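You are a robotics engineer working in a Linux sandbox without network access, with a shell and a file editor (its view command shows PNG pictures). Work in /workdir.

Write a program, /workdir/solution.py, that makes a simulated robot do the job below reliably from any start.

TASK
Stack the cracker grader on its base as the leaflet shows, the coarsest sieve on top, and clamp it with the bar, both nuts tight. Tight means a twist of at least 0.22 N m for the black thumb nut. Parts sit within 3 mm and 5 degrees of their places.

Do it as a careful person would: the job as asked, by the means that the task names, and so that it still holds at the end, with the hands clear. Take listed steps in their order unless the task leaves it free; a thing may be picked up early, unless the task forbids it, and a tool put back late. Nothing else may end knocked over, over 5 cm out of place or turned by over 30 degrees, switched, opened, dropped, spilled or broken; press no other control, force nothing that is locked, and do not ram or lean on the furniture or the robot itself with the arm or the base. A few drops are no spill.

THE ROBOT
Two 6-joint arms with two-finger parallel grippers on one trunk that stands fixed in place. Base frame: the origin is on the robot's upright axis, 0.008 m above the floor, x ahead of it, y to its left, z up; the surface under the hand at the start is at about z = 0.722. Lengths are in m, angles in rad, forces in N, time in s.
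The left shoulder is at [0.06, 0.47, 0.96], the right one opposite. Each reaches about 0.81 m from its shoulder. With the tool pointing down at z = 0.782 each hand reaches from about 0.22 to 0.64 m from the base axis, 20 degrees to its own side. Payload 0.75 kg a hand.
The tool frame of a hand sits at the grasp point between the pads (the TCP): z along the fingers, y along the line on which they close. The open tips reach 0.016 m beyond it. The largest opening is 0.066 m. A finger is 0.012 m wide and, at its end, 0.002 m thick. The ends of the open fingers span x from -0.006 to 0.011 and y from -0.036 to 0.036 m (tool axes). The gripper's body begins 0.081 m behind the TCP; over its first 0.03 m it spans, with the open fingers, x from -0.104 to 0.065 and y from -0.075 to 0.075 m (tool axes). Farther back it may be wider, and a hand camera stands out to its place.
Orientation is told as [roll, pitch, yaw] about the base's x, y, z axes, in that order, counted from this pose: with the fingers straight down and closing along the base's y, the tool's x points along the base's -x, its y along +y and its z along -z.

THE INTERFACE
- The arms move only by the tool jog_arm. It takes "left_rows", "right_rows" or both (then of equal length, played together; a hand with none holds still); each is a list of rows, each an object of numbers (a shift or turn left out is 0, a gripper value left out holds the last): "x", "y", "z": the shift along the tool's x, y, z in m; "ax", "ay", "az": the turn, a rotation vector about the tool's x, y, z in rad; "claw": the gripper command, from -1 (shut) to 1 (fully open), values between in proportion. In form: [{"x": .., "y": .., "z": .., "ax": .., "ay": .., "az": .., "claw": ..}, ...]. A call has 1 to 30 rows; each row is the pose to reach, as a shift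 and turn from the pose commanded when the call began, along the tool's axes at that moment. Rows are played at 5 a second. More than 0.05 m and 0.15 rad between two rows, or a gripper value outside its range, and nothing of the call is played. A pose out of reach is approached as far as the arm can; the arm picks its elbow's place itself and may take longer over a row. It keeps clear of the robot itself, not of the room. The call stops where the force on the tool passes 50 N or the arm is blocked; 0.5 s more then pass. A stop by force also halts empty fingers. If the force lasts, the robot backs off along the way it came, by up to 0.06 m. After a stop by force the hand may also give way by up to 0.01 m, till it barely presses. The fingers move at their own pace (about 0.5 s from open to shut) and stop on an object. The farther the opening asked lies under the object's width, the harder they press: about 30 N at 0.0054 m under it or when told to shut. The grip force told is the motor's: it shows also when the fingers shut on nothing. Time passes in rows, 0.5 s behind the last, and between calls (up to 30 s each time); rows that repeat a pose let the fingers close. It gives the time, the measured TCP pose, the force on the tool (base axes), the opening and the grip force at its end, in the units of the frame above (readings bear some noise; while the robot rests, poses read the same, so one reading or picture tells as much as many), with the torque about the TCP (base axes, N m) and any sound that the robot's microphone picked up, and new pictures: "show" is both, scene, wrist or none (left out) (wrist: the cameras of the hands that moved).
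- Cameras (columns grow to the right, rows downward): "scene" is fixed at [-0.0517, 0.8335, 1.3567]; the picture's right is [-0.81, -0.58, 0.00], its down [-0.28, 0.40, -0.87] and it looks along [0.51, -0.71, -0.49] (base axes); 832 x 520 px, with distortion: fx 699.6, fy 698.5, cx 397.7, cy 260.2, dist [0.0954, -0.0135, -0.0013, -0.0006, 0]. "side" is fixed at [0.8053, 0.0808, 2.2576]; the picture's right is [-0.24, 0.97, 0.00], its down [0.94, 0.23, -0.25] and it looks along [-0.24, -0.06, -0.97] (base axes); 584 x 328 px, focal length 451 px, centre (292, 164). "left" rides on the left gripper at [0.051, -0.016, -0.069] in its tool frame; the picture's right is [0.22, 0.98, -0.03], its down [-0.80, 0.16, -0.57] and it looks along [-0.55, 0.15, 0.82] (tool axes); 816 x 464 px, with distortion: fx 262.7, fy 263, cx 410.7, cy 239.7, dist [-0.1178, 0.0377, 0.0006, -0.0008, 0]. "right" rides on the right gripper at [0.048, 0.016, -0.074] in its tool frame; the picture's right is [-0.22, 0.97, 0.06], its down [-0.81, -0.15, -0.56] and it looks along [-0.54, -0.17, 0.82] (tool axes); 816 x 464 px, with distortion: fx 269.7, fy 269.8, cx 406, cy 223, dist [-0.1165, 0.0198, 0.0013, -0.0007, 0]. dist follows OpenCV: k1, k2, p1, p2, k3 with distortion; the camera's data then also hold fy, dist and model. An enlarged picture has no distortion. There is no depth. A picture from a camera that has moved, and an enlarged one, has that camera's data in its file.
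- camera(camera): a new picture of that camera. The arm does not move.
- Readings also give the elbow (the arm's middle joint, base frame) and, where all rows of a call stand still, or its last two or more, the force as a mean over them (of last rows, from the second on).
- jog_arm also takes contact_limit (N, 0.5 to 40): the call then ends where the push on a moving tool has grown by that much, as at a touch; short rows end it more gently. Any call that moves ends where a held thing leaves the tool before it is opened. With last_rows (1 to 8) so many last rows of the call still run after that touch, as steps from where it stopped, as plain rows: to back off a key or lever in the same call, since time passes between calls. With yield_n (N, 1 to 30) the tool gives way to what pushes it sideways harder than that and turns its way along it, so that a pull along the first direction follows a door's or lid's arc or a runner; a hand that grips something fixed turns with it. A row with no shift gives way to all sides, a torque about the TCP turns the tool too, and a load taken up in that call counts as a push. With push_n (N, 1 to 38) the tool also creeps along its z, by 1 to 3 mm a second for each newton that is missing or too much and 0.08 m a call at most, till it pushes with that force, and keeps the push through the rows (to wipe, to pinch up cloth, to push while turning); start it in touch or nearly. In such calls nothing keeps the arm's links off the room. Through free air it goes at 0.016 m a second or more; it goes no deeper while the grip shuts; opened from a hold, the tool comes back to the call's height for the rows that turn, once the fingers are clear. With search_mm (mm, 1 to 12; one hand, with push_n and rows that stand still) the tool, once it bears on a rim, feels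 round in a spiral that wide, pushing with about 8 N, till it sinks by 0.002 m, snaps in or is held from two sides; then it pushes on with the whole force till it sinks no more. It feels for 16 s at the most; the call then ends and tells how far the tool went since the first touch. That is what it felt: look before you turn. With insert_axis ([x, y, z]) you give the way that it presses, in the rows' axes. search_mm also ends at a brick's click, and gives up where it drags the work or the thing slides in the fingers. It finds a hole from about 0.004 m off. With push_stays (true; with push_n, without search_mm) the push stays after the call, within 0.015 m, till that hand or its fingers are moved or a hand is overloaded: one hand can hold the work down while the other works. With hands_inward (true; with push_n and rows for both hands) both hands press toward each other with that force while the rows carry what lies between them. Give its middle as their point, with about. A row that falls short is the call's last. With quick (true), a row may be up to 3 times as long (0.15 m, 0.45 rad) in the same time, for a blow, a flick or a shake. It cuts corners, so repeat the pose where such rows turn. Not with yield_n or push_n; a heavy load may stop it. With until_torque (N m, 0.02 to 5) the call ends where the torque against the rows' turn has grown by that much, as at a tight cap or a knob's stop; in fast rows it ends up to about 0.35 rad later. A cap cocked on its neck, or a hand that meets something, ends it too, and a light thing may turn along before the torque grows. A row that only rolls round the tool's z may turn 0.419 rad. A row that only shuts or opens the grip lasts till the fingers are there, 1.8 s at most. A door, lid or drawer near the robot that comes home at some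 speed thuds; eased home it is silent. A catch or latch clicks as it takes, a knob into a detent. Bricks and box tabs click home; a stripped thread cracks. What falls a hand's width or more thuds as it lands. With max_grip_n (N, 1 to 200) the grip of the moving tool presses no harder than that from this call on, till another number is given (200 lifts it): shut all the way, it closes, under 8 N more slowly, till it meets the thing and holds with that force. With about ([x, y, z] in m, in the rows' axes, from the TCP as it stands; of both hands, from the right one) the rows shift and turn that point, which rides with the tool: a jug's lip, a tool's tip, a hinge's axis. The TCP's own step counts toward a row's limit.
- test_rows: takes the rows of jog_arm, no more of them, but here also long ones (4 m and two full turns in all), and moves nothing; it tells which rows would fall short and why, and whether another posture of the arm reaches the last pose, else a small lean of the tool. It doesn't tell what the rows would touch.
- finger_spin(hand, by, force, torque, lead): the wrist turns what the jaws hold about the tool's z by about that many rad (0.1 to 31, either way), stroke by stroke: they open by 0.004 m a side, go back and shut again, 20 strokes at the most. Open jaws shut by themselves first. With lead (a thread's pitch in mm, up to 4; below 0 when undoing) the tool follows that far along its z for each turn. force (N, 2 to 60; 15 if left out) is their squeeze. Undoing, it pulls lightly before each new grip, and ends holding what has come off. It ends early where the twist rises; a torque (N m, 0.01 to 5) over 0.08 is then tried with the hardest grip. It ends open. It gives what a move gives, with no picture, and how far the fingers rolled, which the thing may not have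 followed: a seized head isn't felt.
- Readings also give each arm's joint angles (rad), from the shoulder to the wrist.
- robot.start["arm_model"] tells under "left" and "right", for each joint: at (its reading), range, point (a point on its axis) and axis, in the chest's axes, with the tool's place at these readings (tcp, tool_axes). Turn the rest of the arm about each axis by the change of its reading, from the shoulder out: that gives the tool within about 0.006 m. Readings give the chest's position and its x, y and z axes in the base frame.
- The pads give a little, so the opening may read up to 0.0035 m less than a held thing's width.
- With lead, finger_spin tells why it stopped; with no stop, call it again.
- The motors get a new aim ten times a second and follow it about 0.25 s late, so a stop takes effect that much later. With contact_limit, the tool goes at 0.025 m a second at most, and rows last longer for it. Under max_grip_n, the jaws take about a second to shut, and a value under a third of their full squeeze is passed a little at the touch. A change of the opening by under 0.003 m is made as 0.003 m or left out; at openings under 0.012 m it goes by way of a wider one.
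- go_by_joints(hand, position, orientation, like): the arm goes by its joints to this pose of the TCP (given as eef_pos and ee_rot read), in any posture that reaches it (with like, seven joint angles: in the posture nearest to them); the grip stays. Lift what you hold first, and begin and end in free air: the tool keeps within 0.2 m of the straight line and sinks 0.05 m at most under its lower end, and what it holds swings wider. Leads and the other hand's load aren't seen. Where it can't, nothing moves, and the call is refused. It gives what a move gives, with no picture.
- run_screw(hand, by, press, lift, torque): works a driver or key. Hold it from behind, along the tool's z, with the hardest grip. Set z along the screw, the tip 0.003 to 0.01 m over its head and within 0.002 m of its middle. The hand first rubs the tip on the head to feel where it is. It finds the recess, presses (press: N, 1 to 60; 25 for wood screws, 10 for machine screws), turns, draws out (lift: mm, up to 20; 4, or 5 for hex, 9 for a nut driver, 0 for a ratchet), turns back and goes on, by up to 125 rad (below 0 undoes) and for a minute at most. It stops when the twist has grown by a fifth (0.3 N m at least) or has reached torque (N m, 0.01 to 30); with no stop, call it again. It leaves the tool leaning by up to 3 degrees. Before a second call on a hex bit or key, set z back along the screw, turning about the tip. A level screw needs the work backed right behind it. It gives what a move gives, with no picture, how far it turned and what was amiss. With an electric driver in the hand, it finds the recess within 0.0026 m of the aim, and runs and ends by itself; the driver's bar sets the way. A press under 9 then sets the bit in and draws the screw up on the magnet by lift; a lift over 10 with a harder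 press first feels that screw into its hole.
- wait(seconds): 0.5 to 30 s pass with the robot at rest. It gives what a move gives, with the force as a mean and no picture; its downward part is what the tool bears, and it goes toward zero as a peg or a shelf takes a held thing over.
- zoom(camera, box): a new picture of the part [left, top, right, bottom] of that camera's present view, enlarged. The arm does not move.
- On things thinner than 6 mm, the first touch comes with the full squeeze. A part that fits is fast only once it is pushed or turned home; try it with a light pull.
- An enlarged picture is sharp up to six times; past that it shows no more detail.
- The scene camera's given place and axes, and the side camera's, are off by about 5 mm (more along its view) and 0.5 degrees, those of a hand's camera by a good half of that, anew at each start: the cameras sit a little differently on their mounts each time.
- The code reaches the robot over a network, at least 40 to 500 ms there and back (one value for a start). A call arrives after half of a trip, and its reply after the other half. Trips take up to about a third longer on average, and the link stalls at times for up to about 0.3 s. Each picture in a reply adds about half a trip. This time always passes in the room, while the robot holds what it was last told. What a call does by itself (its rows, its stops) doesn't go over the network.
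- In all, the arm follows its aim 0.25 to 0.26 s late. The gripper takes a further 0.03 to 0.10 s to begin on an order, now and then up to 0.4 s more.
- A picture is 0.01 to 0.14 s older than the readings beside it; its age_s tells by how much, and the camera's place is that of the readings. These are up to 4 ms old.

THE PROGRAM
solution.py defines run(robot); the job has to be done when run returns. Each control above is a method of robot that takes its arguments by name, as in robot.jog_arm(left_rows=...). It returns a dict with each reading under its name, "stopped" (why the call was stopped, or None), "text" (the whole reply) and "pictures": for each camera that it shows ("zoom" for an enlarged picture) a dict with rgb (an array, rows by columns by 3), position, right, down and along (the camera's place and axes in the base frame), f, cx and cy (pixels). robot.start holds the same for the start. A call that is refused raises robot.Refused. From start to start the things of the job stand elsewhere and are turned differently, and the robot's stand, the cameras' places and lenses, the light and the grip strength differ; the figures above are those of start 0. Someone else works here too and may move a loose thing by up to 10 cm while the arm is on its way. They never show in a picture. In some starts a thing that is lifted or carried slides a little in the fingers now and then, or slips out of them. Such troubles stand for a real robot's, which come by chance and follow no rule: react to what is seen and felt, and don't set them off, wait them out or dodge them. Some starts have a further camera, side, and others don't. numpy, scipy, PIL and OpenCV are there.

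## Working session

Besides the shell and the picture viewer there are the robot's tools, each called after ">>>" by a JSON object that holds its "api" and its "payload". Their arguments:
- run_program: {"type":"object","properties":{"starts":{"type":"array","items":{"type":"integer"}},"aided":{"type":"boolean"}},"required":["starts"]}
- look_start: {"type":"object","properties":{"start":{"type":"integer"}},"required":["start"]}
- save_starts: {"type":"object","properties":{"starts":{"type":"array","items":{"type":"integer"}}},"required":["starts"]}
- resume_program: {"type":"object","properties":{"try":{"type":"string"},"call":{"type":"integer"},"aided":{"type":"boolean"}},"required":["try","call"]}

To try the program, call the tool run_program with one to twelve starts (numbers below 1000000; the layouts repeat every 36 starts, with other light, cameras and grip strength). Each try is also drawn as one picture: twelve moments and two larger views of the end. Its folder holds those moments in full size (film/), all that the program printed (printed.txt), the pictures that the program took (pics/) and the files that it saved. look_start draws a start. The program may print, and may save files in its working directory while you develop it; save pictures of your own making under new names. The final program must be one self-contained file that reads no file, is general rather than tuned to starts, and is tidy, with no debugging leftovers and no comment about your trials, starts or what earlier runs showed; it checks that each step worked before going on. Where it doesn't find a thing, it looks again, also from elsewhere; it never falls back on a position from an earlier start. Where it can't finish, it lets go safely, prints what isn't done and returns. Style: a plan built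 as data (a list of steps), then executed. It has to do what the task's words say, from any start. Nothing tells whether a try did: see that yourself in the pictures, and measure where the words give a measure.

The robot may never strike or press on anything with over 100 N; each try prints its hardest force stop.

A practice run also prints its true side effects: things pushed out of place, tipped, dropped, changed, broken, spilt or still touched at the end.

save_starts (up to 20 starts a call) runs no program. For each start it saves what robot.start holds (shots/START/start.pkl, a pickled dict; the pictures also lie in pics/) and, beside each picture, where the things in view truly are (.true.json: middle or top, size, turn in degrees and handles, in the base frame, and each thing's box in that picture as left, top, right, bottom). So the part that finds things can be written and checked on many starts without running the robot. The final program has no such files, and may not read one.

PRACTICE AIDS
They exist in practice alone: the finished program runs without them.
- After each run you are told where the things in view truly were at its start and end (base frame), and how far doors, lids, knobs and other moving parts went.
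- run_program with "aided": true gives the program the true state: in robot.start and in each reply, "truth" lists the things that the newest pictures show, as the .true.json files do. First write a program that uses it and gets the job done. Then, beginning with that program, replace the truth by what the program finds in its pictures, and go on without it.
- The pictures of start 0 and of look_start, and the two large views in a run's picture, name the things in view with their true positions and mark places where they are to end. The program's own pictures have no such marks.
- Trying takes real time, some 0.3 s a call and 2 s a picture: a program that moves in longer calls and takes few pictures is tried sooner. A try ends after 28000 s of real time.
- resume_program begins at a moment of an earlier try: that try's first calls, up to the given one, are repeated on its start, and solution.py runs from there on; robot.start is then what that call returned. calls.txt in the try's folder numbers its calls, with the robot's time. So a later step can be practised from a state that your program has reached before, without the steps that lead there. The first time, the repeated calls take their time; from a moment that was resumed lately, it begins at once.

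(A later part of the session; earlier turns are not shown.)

```bash
cd /workdir && wc -l src/*.py dev/*.py && cat src/a_geometry.py src/b_arm.py src/c_view.py
```

```text
    97 src/a_geometry.py
   195 src/b_arm.py
   200 src/c_view.py
   150 src/d_shapes.py
   122 src/e_fit.py
   142 src/f_room.py
    58 src/g_grip.py
    84 src/h_find.py
    47 src/i_leaflet.py
    69 src/j_wrench.py
   491 src/k_job.py
    45 src/l_plan.py
    77 dev/ba.py
    11 dev/build.py
    11 dev/cal_all.py
    30 dev/dbg.py
    35 dev/design.py
    14 dev/draw.py
     8 dev/ed.py
    18 dev/exp.py
    18 dev/exp_nut.py
    32 dev/fitk.py
    72 dev/kin.py
    13 dev/meas.py
    14 dev/mont.py
    42 dev/off.py
    21 dev/plot.py
    51 dev/rec.py
    32 dev/replay.py
  1722 dev/sol.py
    11 dev/t10.py
    13 dev/t11.py
    10 dev/t12.py
    15 dev/t13.py
    14 dev/t14.py
    24 dev/t15.py
    24 dev/t2.py
    37 dev/t3.py
    30 dev/t4.py
    30 dev/t5.py
    19 dev/t6.py
    11 dev/t7.py
     7 dev/t8.py
    11 dev/t9.py
    28 dev/tab.py
    15 dev/tools.py
    52 dev/tools_old.py
  4272 total
"""Stack the cracker grader in the leaflet's order, lay the bar on it and tighten both nuts.

The arms first calibrate themselves from their hand cameras. Every part is then found by
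fitting its outline to the pictures, and every step of the plan is checked the same way.
Lengths are in m and angles in rad; a pose is a 4 x 4 matrix in the base frame.
"""
import contextlib
import copy
import itertools
from collections import namedtuple

import cv2
import numpy as np
from scipy import linalg, ndimage, signal, sparse
from scipy.sparse.csgraph import connected_components, dijkstra
from scipy.spatial.transform import Rotation

MM = 0.001
DEG = np.pi / 180
X, Y, Z = np.eye(3)
FINGERS_DOWN = np.diag([-1.0, 1.0, -1.0])


class Trouble(Exception):
    """A step did not work as planned."""


# ---------------------------------------------------------------- geometry

def norm(v):
    return np.linalg.norm(v, axis=-1)


def unit(v):
    return v / np.maximum(norm(v), 1e-12)[..., None]


def wrap(angle, period=2 * np.pi):
    return (angle + period / 2) % period - period / 2


def rot(vector):
    vector = np.array(vector, float)
    return Rotation.from_rotvec(vector.reshape(-1, 3)).as_matrix().reshape(vector.shape + (3,))


def about(axis, angle):
    return rot(np.multiply.outer(angle, axis))


def frame(turn=np.eye(3), shift=(0, 0, 0)):
    pose = np.zeros(np.broadcast_shapes(np.shape(turn)[:-2], np.shape(shift)[:-1]) + (4, 4))
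    pose[..., :3, :3], pose[..., :3, 3], pose[..., 3, 3] = turn, shift, 1
    return pose


def inv(pose):
    return np.linalg.inv(pose)


def carry(pose, points):
    """Points given in the frame `pose`, in the frame that holds it."""
    points = np.asarray(points, float)
    if points.ndim == 1:
        return pose[..., :3, :3] @ points + pose[..., :3, 3]
    return points @ np.swapaxes(pose[..., :3, :3], -1, -2) + pose[..., None, :3, 3]


def raised(pose, height):
    return frame(shift=np.multiply.outer(height, Z)) @ pose


def nudged(pose, step):
    """The pose shifted by step[:3] and turned about its own origin by step[3:]."""
    return frame(rot(step[..., 3:]) @ pose[..., :3, :3], pose[..., :3, 3] + step[..., :3])


def step_to(pose, goal):
    """The step that nudges `pose` onto `goal`."""
    turn = goal[..., :3, :3] @ np.swapaxes(pose[..., :3, :3], -1, -2)
    return np.concatenate([goal[..., :3, 3] - pose[..., :3, 3], Rotation.from_matrix(turn).as_rotvec()], -1)


def tilt_of(pose):
    return np.arccos(np.clip(pose[..., 2, 2], -1, 1))


def yaw_of(pose):
    return np.arctan2(pose[..., 1, 0], pose[..., 0, 0])


def heading(angle):
    return np.stack([np.cos(angle), np.sin(angle), np.zeros_like(angle)], -1)


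def grid(*axes):
    return np.array(list(itertools.product(*axes)), float)
# ---------------------------------------------------------------- the arms

# Corners of one finger: x, y beyond half of the opening, z (tool axes).
FINGER = MM * np.array([(-3, 0, 16), (10, 0, 16), (-3, 3, 16), (10, 3, 16), (-19, 20, -25), (21, 20, -25),
                        (-28, 8, -48), (28, 8, -48), (-28, 25, -48), (28, 25, -48),
                        (-22, 8, -80), (22, 8, -80), (-22, 28, -80), (22, 28, -80)])
# Balls (x, y, z, radius) that fill one finger, and the rest of the hand.
FINGER_BALLS = MM * np.array([(-1, 1.5, 14, 2), (3.5, 1.5, 14, 2), (8, 1.5, 14, 2), (-1, 4.5, 7, 4), (8, 4.5, 7, 4),
                              (-4, 8, -3, 5.5), (8, 8, -3, 5.5), (-8, 11, -15, 7), (10, 11, -15, 7),
                              (-13, 14, -30, 9), (14, 14, -30, 9), (-18, 16, -48, 11), (18, 16, -48, 11),
                              (0, 16, -52, 11), (-11, 18, -68, 13), (11, 18, -68, 13)])
BODY_BALLS = MM * np.array([(x, y, -88, 17) for x in (-8, 8) for y in range(-64, 65, 16)]
                           + [(30, 0, -88, 20), (53, -10, -80, 19), (53, 10, -80, 19), (-14, 0, -118, 36),
                              (-55, 0, -128, 22), (-90, -10, -120, 27), (-90, 10, -120, 27),
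                              (-14, 0, -160, 38), (0, 0, -200, 38)])
FINGERTIP = MM * np.array([3.5, 0, 16])
WIDEST = 0.066


class Arm:
    """One arm: kinematics, calibration, and motion that makes up for its joints' friction.

    Postures are six angles: waist, upper arm from upright, elbow bend, and the wrist's roll, pitch
    and roll. `read` is the posture that the motors tell; the true one lies `offset` from it.
    """

    def __init__(self, robot, name):
        start, model = robot.start, robot.start["arm_model"][name]
        self.robot, self.name = robot, name
        shoulder, elbow, wrist = np.array(model["point"])[[1, 3, 5]]
        self.shoulder, self.side = shoulder + start["chest position"], np.sign(shoulder[1])
        self.upper, self.fore, self.hand = norm(elbow - shoulder), norm(wrist - elbow), norm(model["tcp"] - wrist)
        crank = np.arccos((elbow - shoulder)[2] / self.upper) * np.sign((elbow - shoulder)[:2] @ (wrist - shoulder)[:2])
        self.limits = np.array(model["range"])[[0, 1, 3, 4, 5, 6]] + [0.12, -0.12]
        self.limits[1:3] += np.array([[1], [-1]]) * (crank - model["at"][1])
        self.limits[2, 0], self.limits[4, 0] = 0.38, 0.3
        self.offset, self.held, self.hold = np.zeros(6), None, None
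        self.take(start)
        self.aim = self.read.copy()
        self.way, self.lag_change = np.zeros(6), np.zeros((2, 6))
        self.told_mount = inv(self.fk(self.read)) @ told_camera_pose(start["pictures"][name])
        self.mount = self.told_mount

    def fk(self, q, joints=False):
        q = np.asarray(q)
        waist = about(Z, q[..., 0])
        forearm = waist @ about(Y, q[..., 1] + q[..., 2])
        tool = forearm @ about(Z, q[..., 3]) @ about(Y, q[..., 4]) @ about(Z, q[..., 5])
        elbow = self.shoulder + self.upper * (waist @ about(Y, q[..., 1]))[..., 2]
        wrist = elbow + self.fore * forearm[..., 2]
        pose = frame(tool, wrist + self.hand * tool[..., 2])
        return (pose, elbow, wrist) if joints else pose

    def ik(self, pose):
        """The posture for a pose; beyond the arm's reach it is stretched out toward it."""
        d = pose[..., :3, 3] - self.hand * pose[..., :3, 2] - self.shoulder
        waist = np.arctan2(d[..., 1], d[..., 0])
        bend = np.arccos(np.clip((norm(d) ** 2 - self.upper ** 2 - self.fore ** 2) / (2 * self.upper * self.fore), -1, 1))
        lift = np.arctan2(norm(d[..., :2]), d[..., 2]) - np.arctan2(self.fore * np.sin(bend),
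                                                                    self.upper + self.fore * np.cos(bend))
        m = about(Y, -lift - bend) @ about(Z, -waist) @ pose[..., :3, :3]
        return np.stack([waist, lift, bend, np.arctan2(m[..., 1, 2], m[..., 0, 2]),
                         np.arccos(np.clip(m[..., 2, 2], -1, 1)), np.arctan2(m[..., 2, 1], -m[..., 2, 0])], -1)

    def slack(self, q):
        """How far a posture lies within the joints' limits."""
        return np.minimum(q - self.limits[:, 0], self.limits[:, 1] - q).min(-1)

    def jacobian(self, q, point=np.eye(4)):
        """How a frame that rides on the tool shifts and turns with each joint."""
        return step_to(self.fk(q) @ point, self.fk(q + 1e-5 * np.eye(6)) @ point).T / 1e-5

    def balls(self, q, opening):
        """Centres and radii of balls that fill the fingers, the hand and the forearm."""
        pose, elbow, wrist = self.fk(q, joints=True)
        finger = FINGER_BALLS + [0, opening / 2, 0, 0]
        local = np.vstack([finger, finger * [1, -1, 1, 1], BODY_BALLS])
        forearm = wrist[..., None, :] + np.linspace(0.12, 1, 8)[:, None] * (elbow - wrist)[..., None, :]
        return np.concatenate([carry(pose, local[:, :3]), forearm], -2), np.r_[local[:, 3], np.full(8, 0.04)]

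    @property
    def q(self):
        return self.read + self.offset

    @property
    def pose(self):
        return self.fk(self.q)

    def take(self, reply):
        turn = Rotation.from_euler("xyz", reply[self.name + "_ee_rot"]).as_matrix() @ FINGERS_DOWN
        self.read = self.ik(frame(turn, reply[self.name + "_eef_pos"]))
        self.opening = reply[self.name + "_grip_width"]
        self.reply = reply
        if self.held:
            self.held.pose = self.pose @ self.hold

    def aim_anew(self):
        """Command the present posture outright, so that the rows start from a known pose."""
        self.aim, self.way = self.read + self.lag(self.read, 0), np.zeros(6)
        pose = self.fk(self.aim)
        angles = Rotation.from_matrix(pose[:3, :3] @ FINGERS_DOWN).as_euler("xyz")
        self.take(self.robot.go_by_joints(hand=self.name, position=pose[:3, 3].tolist(), orientation=angles.tolist(),
                                          like=list(self.reply[self.name + "_joint angles"])))

    def lag(self, q, way):
        """How far the aim has to lead each joint while it turns that way."""
        lever = 0.6 * np.sin(q[1]) + 0.4 * np.sin(q[1] + q[2])
        rising = np.array([0.002, 0.018 - 0.012 * lever, 0.007, -0.002, 0.003, 0.005]) + self.lag_change[0]
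        falling = np.array([-0.002, -0.008 - 0.028 * lever, -0.007, -0.009, -0.005, -0.002]) + self.lag_change[1]
        return (rising + falling) / 2 + way * (rising - falling) / 2

    def send(self, aims, opening=None):
        """Play a list of aimed postures, each in as few rows as it needs."""
        aims = np.vstack([self.aim, aims])
        steps = step_to(self.fk(aims[:-1]), self.fk(aims[1:]))
        counts = np.maximum(norm(steps[:, :3]) / 0.045, norm(steps[:, 3:]) / 0.135).astype(int)
        aims = np.vstack([np.linspace(a, b, count + 2)[1:] for a, b, count in zip(aims, aims[1:], counts)])
        claw = {} if opening is None else {"claw": float(np.clip(2 * opening / WIDEST - 1, -1, 1))}
        for first in range(0, len(aims), 30):
            batch = np.array(aims[first:first + 30])
            steps = step_to(np.eye(4), inv(self.fk(self.aim)) @ self.fk(batch))
            rows = [dict(zip(("x", "y", "z", "ax", "ay", "az"), map(float, step)), **claw) for step in steps]
            self.take(self.robot.jog_arm(**{self.name + "_rows": rows}))
            self.aim = batch[-1]
            if self.reply["stopped"]:
                why = self.reply["stopped"]
                self.aim_anew()
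                raise Trouble(f"the {self.name} arm stopped: {why}")

    def follow(self, postures, speed=1.0, learn=True, opening=None):
        """Go through true postures; `learn` when the way ends in free air, where the lag can be told."""
        corners = np.vstack([self.q, postures]) - self.offset
        fine = np.vstack([np.linspace(a, b, 12)[1:] for a, b in zip(corners, corners[1:])])
        fine = np.vstack([corners[0], fine])
        steps = step_to(self.fk(fine[:-1]), self.fk(fine[1:]))
        pace = np.max([norm(steps[:, :3]) / 0.026, norm(steps[:, 3:]) / 0.08, abs(np.diff(fine, axis=0)).max(1) / 0.1], 0)
        clock = np.r_[0, np.cumsum(pace / np.repeat(speed * np.ones(len(corners) - 1), 11) + 1e-9)]
        phase = np.linspace(0, 1, int(clock[-1]) + 2)[1:]
        ticks = clock[-1] * (phase - 0.35 * np.sin(2 * np.pi * phase) / (2 * np.pi))
        aims, last, run = [self.aim] * (opening is not None), corners[0], np.zeros(6)
        for q in np.array([np.interp(ticks, clock, column) for column in fine.T]).T:
            way = np.where(abs(q - last) > 3e-4, np.sign(q - last), self.way)
            run = np.where(way == self.way, run, 0) + abs(q - last)
            self.way, last = way, q
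            aims.append(q + self.lag(q, way))
        self.send(aims + aims[-1:] * (opening is None), opening)
        if learn:
            self.learn(run > 0.01)

    def learn(self, moved):
        """Correct the lag of the joints that have just moved from where they came to rest."""
        miss = np.clip(self.aim - self.read - self.lag(self.read, self.way), -0.01, 0.01) * moved
        self.lag_change += miss * np.where(np.array([[1], [-1]]) == self.way, 0.7, 0.5)
        self.lag_change = np.clip(self.lag_change, -0.03, 0.03)

    def glide(self, goal, speed=0.3, learn=True):
        """Take the tool to a pose in a straight line."""
        path = self.ik(nudged(self.pose, np.linspace(0, 1, 7)[1:, None] * step_to(self.pose, goal)))
        if self.slack(path).min() < -0.1 or abs(np.diff(np.vstack([self.q, path]), axis=0)).max() > 1:
            raise Trouble(f"the {self.name} arm cannot reach")
        self.follow(path, speed, learn)

    def settle(self, goal, point=np.eye(4), within=0.4 * MM, span=0.03, tries=8):
        """Bring a frame that rides on the tool onto `goal`; a turn counts as its sweep at `span`."""
        weight = np.array([1, 1, 0.5, span, span, span])
        for _ in range(tries):
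            miss = step_to(self.pose @ point, goal) * weight
            if norm(miss) < within:
                break
            jacobian = self.jacobian(self.q, point) * weight[:, None]
            options = []
            for used in grid(*[(0, 1)] * 6)[1:]:
                change = np.linalg.lstsq(jacobian * used, miss, rcond=None)[0] * used
                reverses = (change * self.way < 0) @ np.array([0.3, 1.5, 0.6, 0.3, 0.4, 0.1])
                options.append((norm(miss - jacobian @ change) + (0.03 * used.sum() + 0.3 * reverses) * within, change))
            change = min(options, key=lambda option: option[0])[1]
            way = np.where(change != 0, np.sign(change), self.way)
            across = np.maximum(way * (self.read + self.lag(self.read, way) - self.aim), 0) * way * (change != 0)
            before, self.way = self.read, way
            self.send([self.aim + 0.85 * change + 0.7 * across])
            self.learn((self.read - before) * way > 0.0025)
        return norm(step_to(self.pose @ point, goal) * weight)

    def open_to(self, opening):
        self.send([self.aim], opening)

    def ease(self):
        """Stop pressing on whatever the tool touches."""
        self.way = np.zeros(6)
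        self.send([self.read + self.lag(self.read, 0)])


def told_camera_pose(picture):
    u, _, v = np.linalg.svd(np.array([picture["right"], picture["down"], picture["along"]], float).T)
    return frame(u @ v, picture["position"])
# ---------------------------------------------------------------- pictures and calibration

class View:
    """A picture from a hand's camera, with the posture it was taken in."""

    def __init__(self, arm, picture, balls=()):
        self.arm, self.rgb, self.opening, self.balls = arm, np.asarray(picture["rgb"]), arm.opening, balls
        self.focal = np.array([picture["f"], picture.get("fy", picture["f"])], float)
        self.centre = np.array([picture["cx"], picture["cy"]]) - 0.5
        self.dist = np.array(picture.get("dist", np.zeros(5)), float)
        self.size = np.array(self.rgb.shape[1::-1])
        radii = np.linspace(1, 2.6, 33)
        self.field = radii[np.cumprod(1 + 3 * self.dist[0] * radii ** 2 + 5 * self.dist[1] * radii ** 4 > 0.05) > 0].max()
        self.read = arm.ik(told_camera_pose(picture) @ inv(arm.told_mount))
        self.locate()
        self.free = self.past_fingers(1.5 * MM) > 0

    def locate(self, error=np.zeros(6)):
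        self.pose = nudged(self.arm.fk(self.read + self.arm.offset) @ self.arm.mount, error)

    def lens(self, local):
        """Pixels of points in the camera's axes."""
        xy = local[..., :2] / np.maximum(local[..., 2:], 1e-3)
        beyond = np.maximum(norm(xy) / self.field, 1)[..., None]
        x, y = np.moveaxis(xy / beyond, -1, 0)
        k1, k2, p1, p2, k3 = self.dist
        r2 = x * x + y * y
        radial = 1 + r2 * (k1 + r2 * (k2 + r2 * k3))
        bent = np.stack([x * radial + 2 * p1 * x * y + p2 * (r2 + 2 * x * x),
                         y * radial + 2 * p2 * x * y + p1 * (r2 + 2 * y * y)], -1)
        return bent * beyond * self.focal + self.centre

    def project(self, points):
        return self.lens((points - self.pose[:3, 3]) @ self.pose[:3, :3])

    def rays(self, pixels):
        matrix = np.array([[self.focal[0], 0, self.centre[0]], [0, self.focal[1], self.centre[1]], [0, 0, 1]])
        return cv2.undistortPointsIter(pixels[:, None], matrix, self.dist, None, None, (3, 40, 1e-8))[:, 0]

    def past_fingers(self, margin):
        """Mask of the pixels that the hand's own fingers, grown by `margin`, leave free."""
        mask = np.ones(self.rgb.shape[:2], np.uint8)
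        grown = (FINGER[:, None] + margin * np.vstack([np.eye(3), -np.eye(3)])).reshape(-1, 3) + Y * self.opening / 2
        for side in (1, -1):
            pixels = self.lens(carry(inv(self.arm.mount), grown * [1, side, 1]))
            cv2.fillConvexPoly(mask, cv2.convexHull(np.clip(pixels, -3e4, 3e4).astype(np.int32)), 0)
        return mask

    def shows(self, points):
        """Which points lie in the picture, clear of the hand's own fingers."""
        pixels = np.round(self.project(points)).astype(int)
        inside = np.all((pixels > 3) & (pixels < self.size - 4), -1) & ((points - self.pose[:3, 3]) @ self.pose[:3, 2] > 0.02)
        return inside & self.free[pixels[..., 1] * inside, pixels[..., 0] * inside]

    def sees(self, points, things, own=None):
        return self.shows(points) & ~hidden_by(things, self.balls, self.pose[:3, 3], points, own)

    def blurred(self, width):
        return cv2.GaussianBlur(self.rgb.astype(np.float32), (0, 0), width)

    def colours(self, points):
        pixels = self.project(points).astype(np.float32).reshape(len(points), -1, 2)
        return cv2.remap(self.rgb, pixels, None, cv2.INTER_LINEAR).reshape(points.shape).astype(np.float32)


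def features(view):
    """Rays to the distinct spots of a picture, and how each looks."""
    sift = cv2.SIFT_create(1200, contrastThreshold=0.012, enable_precise_upscale=True)
    spots, looks = sift.detectAndCompute(cv2.cvtColor(view.rgb, cv2.COLOR_RGB2GRAY), view.past_fingers(5 * MM))
    if len(spots) < 2:
        return np.tile(Z, (2, 1)), np.zeros((2, 128), np.float32)
    return np.c_[view.rays(np.array([s.pt for s in spots])), np.ones(len(spots))], np.sqrt(looks / looks.sum(1)[:, None])


def tracks(views, found, gate):
    """Spots that show in three pictures or more: for each sighting its view, its spot and its ray."""
    first = np.cumsum([0] + [len(rays) for rays, _ in found])
    lines = [unit(rays @ view.pose[:3, :3].T).astype(np.float32) for view, (rays, _) in zip(views, found)]
    links = [np.zeros((2, 0), int)]
    for i, j in itertools.combinations(range(len(views)), 2):
        planes = unit(np.cross(lines[i], views[j].pose[:3, 3] - views[i].pose[:3, 3])).astype(np.float32)
        likeness = (found[i][1] @ found[j][1].T) * (abs(planes @ lines[j].T) < gate)
        best = likeness.argmax(1)
        a = np.flatnonzero((likeness.max(1) > 0.93) & (likeness.argmax(0)[best] == np.arange(len(best))))
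        second, top = np.partition(likeness[a], -2, axis=1)[:, -2:].T
        a = a[1 - top < 0.66 * (1 - second)]
        if gate > 0.02 and len(a) >= 12:
            agree = cv2.findEssentialMat(found[i][0][a, :2], found[j][0][best[a], :2], np.eye(3), cv2.RANSAC, 0.99, 0.004)[1]
            a = a[:0] if agree is None else a[agree[:, 0] > 0]
        if len(a) >= (12 if gate > 0.02 else 4):
            links.append([first[i] + a, first[j] + best[a]])
    links = np.hstack(links)
    spot = connected_components(sparse.coo_matrix((np.ones(links.shape[1]), links), (first[-1],) * 2), False)[1]
    seen_in = np.repeat(np.arange(len(views)), np.diff(first))
    sightings = np.bincount(spot)
    pictures = np.bincount(np.unique(np.c_[spot, seen_in], axis=0)[:, 0])
    keep = ((pictures >= 3) & (sightings <= pictures * 1.2))[spot]
    return seen_in[keep], np.unique(spot[keep], return_inverse=True)[1], np.vstack([rays for rays, _ in found])[keep]


def sums(index, values):
    total = np.zeros((index.max() + 1,) + values.shape[1:])
    np.add.at(total, index, values)
    return total


# How far the joints' offsets and a camera's mount may be from what is told, and a single picture from the calibration.
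ARM_DOUBT = np.array([0.02, 0.012, 0.02, 0.06, 0.06, 0.06] + [3 * MM] * 3 + [0.004] * 3)
VIEW_DOUBT = np.array([0.4 * MM, 0.4 * MM, 0.7 * MM, 0.0012, 0.0012, 0.0012])


def adjust_bundle(arms, views, seen_in, spot, rays, gate):
    """Set the arms' offsets and mounts so that the rays meet; gives the spots and the doubt left in the hands' places."""
    poses = np.array([view.pose for view in views])[seen_in]
    lines = unit(np.einsum("nij,nj->ni", poses[:, :3, :3], rays))
    across = np.eye(3) - lines[:, :, None] * lines[:, None]
    spots = np.linalg.solve(sums(spot, across) + 1e-9 * np.eye(3), sums(spot, across @ poses[:, :3, 3:]))[..., 0]
    depth = np.sum((spots[spot] - poses[:, :3, 3]) * poses[:, :3, 2], 1)
    sound = ~np.isin(spot, spot[(depth < 0.08) | (depth > 1.5)])

    prior = np.r_[np.tile(ARM_DOUBT, len(arms)), np.tile(VIEW_DOUBT, len(views))] ** -2
    state = np.r_[np.ravel([np.r_[arm.offset, step_to(arm.told_mount, arm.mount)] for arm in arms]), np.zeros(6 * len(views))]
    own, errors = state[:12 * len(arms)].reshape(-1, 12), state[12 * len(arms):].reshape(-1, 6)
    owner = np.array([arms.index(view.arm) for view in views])
    columns = np.hstack([12 * owner[seen_in, None] + np.arange(12), own.size + 6 * seen_in[:, None] + np.arange(6)])
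    for turn in range(20):
        for arm, values in zip(arms, own):
            arm.offset, arm.mount = values[:6].copy(), nudged(arm.told_mount, values[6:])
        chains = []
        for view, error in zip(views, errors):
            view.locate(error)
            q = view.read + view.arm.offset
            chains.append(np.hstack([view.arm.jacobian(q, view.arm.mount), np.kron(np.eye(2), view.arm.fk(q)[:3, :3]),
                                     np.eye(6)]))
        poses = np.array([view.pose for view in views])[seen_in]
        arrow = spots[spot] - poses[:, :3, 3]
        local = np.einsum("nji,nj->ni", poses[:, :3, :3], arrow)
        depth = np.maximum(local[:, 2:], 0.03)
        shown = local[:, :2] / depth
        miss = shown - rays[:, :2]
        weight = sound / np.sqrt(1 + (norm(miss) / max(0.0022, gate / 3 * 0.7 ** turn)) ** 2) / 0.0016
        by_spot = np.concatenate([np.tile(np.eye(2), (len(rays), 1, 1)), -shown[..., None]], 2)
        by_spot = by_spot @ np.swapaxes(poses[:, :3, :3], 1, 2) * (weight[:, None] / depth)[..., None]
        by_state = np.zeros((len(rays), 2, len(state) + 1))
        np.put_along_axis(by_state, np.repeat(columns[:, None], 2, 1),
                          np.concatenate([-by_spot, np.cross(by_spot, arrow[:, None])], 2) @ np.array(chains)[seen_in], 2)
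        by_state[..., -1] = miss * weight[:, None]
        follows = np.linalg.solve(sums(spot, np.swapaxes(by_spot, 1, 2) @ by_spot) + 400 * np.eye(3),
                                  sums(spot, np.swapaxes(by_spot, 1, 2) @ by_state))
        system = by_state.reshape(miss.size, -1).T @ (by_state - by_spot @ follows[spot]).reshape(miss.size, -1)
        spread = inv(system[:-1, :-1] + np.diag(prior))
        step = -spread @ (system[:-1, -1] + prior * state)
        state += step
        spots -= follows @ np.r_[step, 1]

    doubt = 0
    for index, view in zip(owner, views):
        slope, block = view.arm.jacobian(view.read)[:3], slice(12 * index, 12 * index + 6)
        doubt = max(doubt, np.sqrt(np.trace(slope @ spread[block, block] @ slope.T)))
    return spots[sums(spot, sound & (norm(miss) < 0.004)) >= 3], doubt


def calibrate(arms, views):
    """Calibrate from loosely matched spots, then again from those that the first result lets be matched."""
    found = [features(view) for view in views]
    spots, doubt = np.zeros((0, 3)), np.inf
    for gate in (0.25, 0.006):
        sightings = tracks(views, found, gate)
        if len(sightings[0]) > 100:
            spots, doubt = adjust_bundle(arms, views, *sightings, gate)
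    return spots, doubt


def looking(arm, eye, target, spin):
    """Tool poses that put the camera at `eye` with `target` in the part of the picture above the fingers.

    With no spin the camera is on the side of the hand that faces the shoulder.
    """
    def axes(along, up):
        side = unit(np.cross(up, along))
        return np.stack([side, np.cross(along, side), along], -1)

    along = unit(target - eye)
    outward = unit((eye - arm.shoulder) * [1, 1, 0])
    wanted = rot(along * np.asarray(spin)[..., None]) @ axes(along, outward + 0.5 * Z)
    return frame(wanted @ axes(unit(np.array([0, -0.48, 1])), Y).T, eye) @ inv(arm.mount)


# Postures of the right arm, high over the table, that show all of it and exercise every joint.
SURVEY = np.array([(0.3, -0.1, 1.7, 0.0, 1.2, -0.2), (-0.1, 0.15, 1.4, -0.4, 1.7, -1.75),
                   (0.9, -0.15, 1.75, -0.8, 1.25, -2.6), (1.05, 0.45, 1.15, -0.9, 1.45, -2.5),
                   (1.1, 0.35, 1.35, -0.9, 0.8, -1.4), (0.9, 0.7, 0.75, 0.0, 1.45, 0.4),
                   (1.0, 0.4, 1.3, 0.45, 0.95, 1.55), (0.6, 0.6, 0.9, 0.1, 1.6, 2.2),
                   (-0.25, 0.4, 1.1, 0.25, 1.5, 2.3), (-0.25, 0.3, 1.25, 0.75, 1.4, 1.15),
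                   (-0.4, -0.15, 1.8, 0.85, 0.9, 0.4)])
REST = np.array([-0.1, -0.15, 1.75, 0.0, 1.45, 0.0])


def on_side(arm, postures):
    return postures * [-arm.side, 1, 1, -arm.side, 1, -arm.side]
```

```bash
cd /workdir && cat src/d_shapes.py src/e_fit.py
```

```text
# ---------------------------------------------------------------- the parts' shapes

class Shape:
    """A part at nominal size, in mm, upright with the middle of its foot at the origin.

    Solids: tubes (x, inner radius, outer radius, foot, top) and boxes (half length, half width, foot, top).
    Edges that show: circles (x, radius, z), sides of cylinders (x, radius, foot, top), and level
    rectangles (half length, half width, z). It is looked for by its level edges at the height `face`, and
    told from other things by its colour on the first of its `swatches`, circles (radius, z); a second one is for comparison.
    """

    def __init__(self, tubes=(), boxes=(), circles=(), sides=(), rectangles=(), face=0, swatches=()):
        self.face, self.swatches = face * MM, swatches
        self.tubes, self.boxes, self.circles, self.sides, self.rectangles = (
            MM * np.array(rows, float).reshape(-1, width)
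            for rows, width in zip((tubes, boxes, circles, sides, rectangles), (5, 4, 3, 4, 3)))
        self.height = max(np.r_[self.tubes[:, 4], self.boxes[:, 3]])
        self.radius = max(np.r_[self.tubes[:, 2], norm(self.boxes[:, :2])])
        self.round = not len(self.boxes)
        self.freedom = np.array([1, 1, 1, 1, 1, not self.round, 1])

    def edges(self, eye):
        """Points on the edges as seen from `eye`, and the edges' directions there."""
        points, directions = [], []

        def line(a, b):
            along = (np.arange(count := int(norm(b - a) / 0.007) + 4) + 1) / (count + 1)
            points.append(a + along[:, None] * (b - a))
            directions.append(np.tile(unit(b - a), (count, 1)))

        for x, radius, z in self.circles:
            angles = np.linspace(0, 2 * np.pi, int(14 + 750 * radius), endpoint=False)
            points.append(radius * heading(angles) + [x, 0, z])
            directions.append(heading(angles + np.pi / 2))
        for x, radius, foot, top in self.sides:
            for way in (1, -1):
                angle = np.arctan2(eye[1], eye[0] - x) + way * np.arccos(min(1, radius / norm(eye[:2] - [x, 0])))
                line(*(radius * heading(angle) + [[x, 0, foot], [x, 0, top]]))
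        for corner in self.rectangles:
            corners = corner * np.array([(1, 1, 1), (-1, 1, 1), (-1, -1, 1), (1, -1, 1), (1, 1, 1)])
            for a, b in zip(corners, corners[1:]):
                line(a, b)
        return np.vstack(points), np.vstack(directions)

    def hides(self, eye, points, grown):
        """Whether the solids, grown by that much, lie between the eye and each point."""
        ray = eye - points + 1e-9
        hidden = np.zeros(len(points), bool)

        def between(axes, low, high):
            a, b = (low - grown - points[:, axes]) / ray[:, axes], (high + grown - points[:, axes]) / ray[:, axes]
            return np.maximum(np.minimum(a, b).max(1), 0), np.minimum(np.maximum(a, b).min(1), 1)

        for x, inner, outer, foot, top in self.tubes:
            enter, leave = between([2], foot, top)
            start = points[:, :2] - [x, 0]
            closest = np.clip(-np.sum(start * ray[:, :2], 1) / norm(ray[:, :2]) ** 2, enter, leave)
            radii = norm(start + np.array([enter, leave, closest])[..., None] * ray[:, :2])
            hidden |= (enter < leave) & (radii[2] < outer + grown) & (radii.max(0) > inner - grown)
        for length, width, foot, top in self.boxes:
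            enter, leave = between([0, 1, 2], np.array([-length, -width, foot]), np.array([length, width, top]))
            hidden |= enter < leave
        return hidden

    def distance(self, points):
        """Signed distance from points to the solids."""
        def outside(*excess):
            return np.sqrt(sum(np.maximum(e, 0) ** 2 for e in excess)) + np.minimum(np.max(excess, 0), 0)

        x, y, z = np.moveaxis(points, -1, 0)
        found = [outside(abs(x) - length, abs(y) - width, np.maximum(foot - z, z - top))
                 for length, width, foot, top in self.boxes]
        for middle, inner, outer, foot, top in self.tubes:
            radius = np.hypot(x - middle, y)
            found.append(outside(np.maximum(radius - outer, (inner or -1) - radius), np.maximum(foot - z, z - top)))
        return np.min(found, 0)


def on_posts(*rows):
    return [(x,) + row for x in (POST, -POST) for row in rows]


POST = 85.0
RING_WALL = [(0, 59.5, 66.2, 44, 51.3), (0, 61, 66.2, 44, 52.7)]
RING_EDGES = [(0, 59.5, 44), (0, 59.5, 51.3), (0, 66.2, 44), (0, 66.2, 52.7)]
RING = Shape(tubes=RING_WALL, circles=RING_EDGES, face=50, swatches=[(63, 52.7), (42, 44)])
BASE = Shape(tubes=RING_WALL + on_posts((0, 6.7, 44, 183.5), (0, 3.7, 183, 206)), boxes=[(100, 75, 0, 44)],
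             circles=RING_EDGES + on_posts((6.7, 183.5), (3, 205.9)), sides=on_posts((6.7, 46, 183), (3.7, 184, 205)),
             face=50)
WALL = [(0, 59.5, 62.5, 7, 33.6), (0, 61, 62.5, 7, 35)]
RIM = dict(circles=[(0, 62.5, 35), (0, 59.6, 33.7), (0, 62.5, 7)], sides=[(0, 62.5, 7, 35)], face=35,
           swatches=[(59.5, 25)])
SIEVE = Shape(tubes=WALL + [(0, 55, 58.6, 0, 7)], **RIM)
PAN = Shape(tubes=WALL + [(0, 0, 58.6, 0, 7)], **RIM)
LID = Shape(tubes=[(0, 0, 58.6, 0, 7), (0, 0, 62.5, 7, 9.9), (0, 0, 15, 9, 25.9)],
            circles=[(0, 62.5, 7), (0, 62.2, 9.7), (0, 15, 10), (0, 14.7, 25.7)], sides=[(0, 15, 10, 26)], face=9,
            swatches=[(7, 26), (50, 10)])
BAR = Shape(boxes=[(100, 13, 0, 12)], circles=on_posts((5, 12)), rectangles=[(100, 13, 12), (100, 13, 0)], face=12)
NUT = Shape(tubes=[(0, 4.3, 14.7, 3, 13), (0, 4.3, 9, 0, 3)], sides=[(0, 14.8, 3, 13)],
            circles=[(0, 9, 0), (0, 14.7, 3), (0, 14.7, 13), (0, 4.3, 13)], face=12, swatches=[(9, 13), (30, 0)])


class Thing:
    """A part of the grader and where it is believed to be."""

    def __init__(self, name, shape, pose=None, scale=1.0, colour="pale"):
        self.name, self.shape, self.pose, self.scale, self.colour = name, shape, pose, scale, colour

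    @property
    def place(self):
        return self.pose[:3, 3]

    @property
    def height(self):
        return self.shape.height * self.scale

    @property
    def radius(self):
        return self.shape.radius * self.scale

    @property
    def outline(self):
        return self.edges(self.place + X)[0]

    def local(self, points):
        return (points - self.place) @ self.pose[:3, :3] / self.scale

    def at(self, points):
        """Points of the nominal shape, in mm, in the base frame."""
        return carry(self.pose, np.asarray(points) * MM * self.scale)

    def edges(self, eye):
        points, directions = self.shape.edges(self.local(eye))
        return self.at(points / MM), directions @ self.pose[:3, :3].T

    def distance(self, points):
        return self.shape.distance(self.local(points)) * self.scale


def hidden_by(things, balls, eye, points, own=None):
    """Which points the things, or the balls of the arms, hide from the eye."""
    hidden = np.zeros(len(points), bool)
    for thing in things:
        ends = points if thing is own else points + 4 * MM * unit(eye - points)
        hidden |= thing.shape.hides(thing.local(eye), thing.local(ends), (-0.3 if thing is own else 0.5) * MM)
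    for centres, radii in balls:
        lines = unit(points - eye)
        along = np.clip(lines @ (centres - eye).T, 0, norm(points - eye)[:, None] - 3 * MM)
        hidden |= (norm(eye + along[..., None] * lines[:, None] - centres) < 1.15 * radii + MM).any(1)
    return hidden
# ---------------------------------------------------------------- fitting shapes to pictures

class Scan:
    """A picture's contrast on short lines across the edges of a thing, where it is believed to be.

    `strength[i, j]` is for point i, at `(j - STEPS) * step` across its edge, measured at the thing.
    """
    STEPS = 20

    def __init__(self, view, thing, things, reach):
        self.view, self.thing = view, thing
        eye = view.pose[:3, 3]
        points, directions = thing.edges(eye)
        shown = view.sees(points, things, thing)
        self.points, directions = points[shown], directions[shown]
        self.normals = unit(np.cross(self.points - eye, directions))
        if len(self.points) < 6:
            self.points = self.points[:0]
            return
        pixels = view.project(self.points)
        along = unit(view.project(self.points + 1e-4 * directions) - pixels)
        across = along[:, ::-1] * [1, -1]
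        across = across * np.sum(across * (view.project(self.points + 1e-4 * self.normals) - pixels), 1)[:, None] / 1e-4
        self.pixel = 1 / np.median(norm(across))
        self.step = max(reach / self.STEPS, self.pixel / 2)
        blur = max(0.7, 0.7 * self.step / self.pixel)
        spots = (pixels[:, None] + across[:, None] * self.step * np.arange(-self.STEPS - 1, self.STEPS + 2)[:, None])
        picture = view.blurred(round(blur, 1))
        colours = np.mean([cv2.remap(picture, (spots + 2 * blur * k * along[:, None]).astype(np.float32), None,
                                     cv2.INTER_LINEAR, borderMode=cv2.BORDER_REPLICATE) for k in range(-2, 3)], 0)
        change = norm(colours[:, 2:] - colours[:, :-2]) * np.hypot(blur, 0.9) * self.pixel / self.step
        self.contrast = change / np.sqrt(0.3 + colours[:, 1:-1].mean(2) / 150)
        self.strength = self.contrast ** 2 / (self.contrast ** 2 + 12 * self.contrast + 40)

    def slope(self, origin):
        """How the points move across their edges with a shift, a turn about `origin` and growth from it."""
        arrows = self.points - origin
        return np.c_[self.normals, np.cross(arrows, self.normals), np.sum(arrows * self.normals, 1)]

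    def peaks(self):
        """For each point the places of its five sharpest edges, and their strengths."""
        before, here, after = self.contrast[:, :-2], self.contrast[:, 1:-1], self.contrast[:, 2:]
        strength = self.strength[:, 1:-1] * (here >= before) * (here > after)
        between = np.clip(0.5 * (after - before) / np.maximum(2 * here - before - after, 1e-6), -0.5, 0.5)
        best = np.argsort(-strength, 1)[:, :5]
        return (best + 1 - self.STEPS + np.take_along_axis(between, best, 1)) * self.step, np.take_along_axis(strength, best, 1)


def scans_of(thing, views, things, reach):
    things = things if thing in things else things + [thing]
    return [scan for view in views if len((scan := Scan(view, thing, things, reach)).points)]


def search(thing, doubt, views, things):
    """Move a thing to the pose, within about twice `doubt`, at which its edges stand out most; gives by how much."""
    random = np.random.default_rng(0)
    doubt = doubt * thing.shape.freedom
    reach = 2.2 * np.hypot(max(doubt[:3]), max(doubt[3:]) * thing.radius) + 1.5 * MM
    scans = scans_of(thing, views, things, reach)
    origin = thing.at(Z * thing.shape.face / MM)
    best = np.zeros((1, 7))
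    for spread in (1.0, 0.4, 0.16, 0.06):
        tried = best[random.integers(len(best), size=1200)] + spread * random.normal(size=(1200, 7)) * (doubt > 0)
        tried = np.vstack([best, tried])
        score = -0.006 * norm(tried) ** 2
        for scan in scans:
            width = max(0.1 * reach * spread, 0.35 * MM) / scan.step
            table = ndimage.gaussian_filter1d(ndimage.maximum_filter1d(scan.strength, 2 * int(width) + 1), width)
            table = np.pad(table - table.mean(1, keepdims=True), ((0, 0), (1, 1))) / sum(len(s.points) for s in scans)
            column = (tried * doubt) @ scan.slope(origin).T / scan.step + scan.STEPS + 1.5
            score += table[np.arange(len(table)), np.clip(column, 0, table.shape[1] - 1).astype(int)].sum(1)
        best = tried[np.argsort(-score)[:25]]
    change = best[0] * doubt
    place = origin + change[:3] + rot(change[3:6]) @ (thing.place - origin) * (1 + change[6])
    thing.pose, thing.scale = frame(rot(change[3:6]) @ thing.pose[:3, :3], place), thing.scale * (1 + change[6])
    return score.max()


def refine(doubts, views, things, view_doubt=VIEW_DOUBT, widths=(1.5 * MM, 0.7 * MM, 0.3 * MM)):
    """Fit the poses of some things to the edges in the pictures, allowing for errors in the cameras' poses.

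    `doubts` gives for each thing how far it may shift, turn and grow. Gives for each the share of its
    visible edges that were found, of those that fix it in the level direction in which that share is least.
    """
    movers = list(doubts)
    spans = np.concatenate([doubts[thing] * thing.shape.freedom for thing in movers] + [view_doubt] * len(views))
    state = np.zeros(len(spans))
    starts = [(thing.pose, thing.scale) for thing in movers]
    originals, views = views, [copy.copy(view) for view in views]
    for width in widths:
        rows = []
        for index, thing in enumerate(movers):
            for scan in scans_of(thing, views, things, 4 * width):
                slope = np.zeros((len(scan.points), len(state)))
                slope[:, 7 * index:][:, :7] = scan.slope(thing.place)
                slope[:, 7 * len(movers) + 6 * views.index(scan.view):][:, :6] = -scan.slope(scan.view.pose[:3, 3])[:, :6]
                rows.append((slope, *scan.peaks(), np.full((len(slope), 1), scan.pixel)))
        if not rows:
            return [0] * len(movers)
        normals, places, strength, pixel = map(np.vstack, zip(*rows))
        slope = normals * spans
        places = places + (slope @ state)[:, None]
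        for looser in (1.6, 1.3, 1, 1, 1, 1):
            miss = places - (slope @ state)[:, None]
            pull = strength * np.exp(-0.5 * (miss / (looser * np.hypot(width, 0.8 * pixel))) ** 2)
            weight = pull.max(1) / (0.8 * pixel[:, 0] + 0.3 * MM) ** 2
            miss = np.sum(miss * pull ** 2, 1) / (np.sum(pull ** 2, 1) + 1e-12)
            state = state + np.linalg.solve(slope.T @ (slope * weight[:, None]) + np.eye(len(state)),
                                            slope.T @ (weight * miss) - state)
        changes, errors = np.split(state * spans, [7 * len(movers)])
        for thing, (pose, scale), change in zip(movers, starts, changes.reshape(-1, 7)):
            thing.pose, thing.scale = nudged(pose, change[:6]), scale * (1 + change[6])
        for view, original, error in zip(views, originals, errors.reshape(-1, 6)):
            view.pose = nudged(original.pose, error)
    DRAW(views,movers,things)#DBG
    found = np.minimum(1, pull.max(1, keepdims=True) / 0.4)
    return [linalg.eigvalsh(level.T @ (level * found), level.T @ level + 0.2 * np.eye(2))[0]
            for level in (normals[:, 7 * index:][:, :2] for index in range(len(movers)))]


def doubt_of(aside=0.0, up=0.0, tilt=0.0, turn=0.0, size=0.0):
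    return np.array([aside, aside, up, tilt, tilt, turn, size])
```

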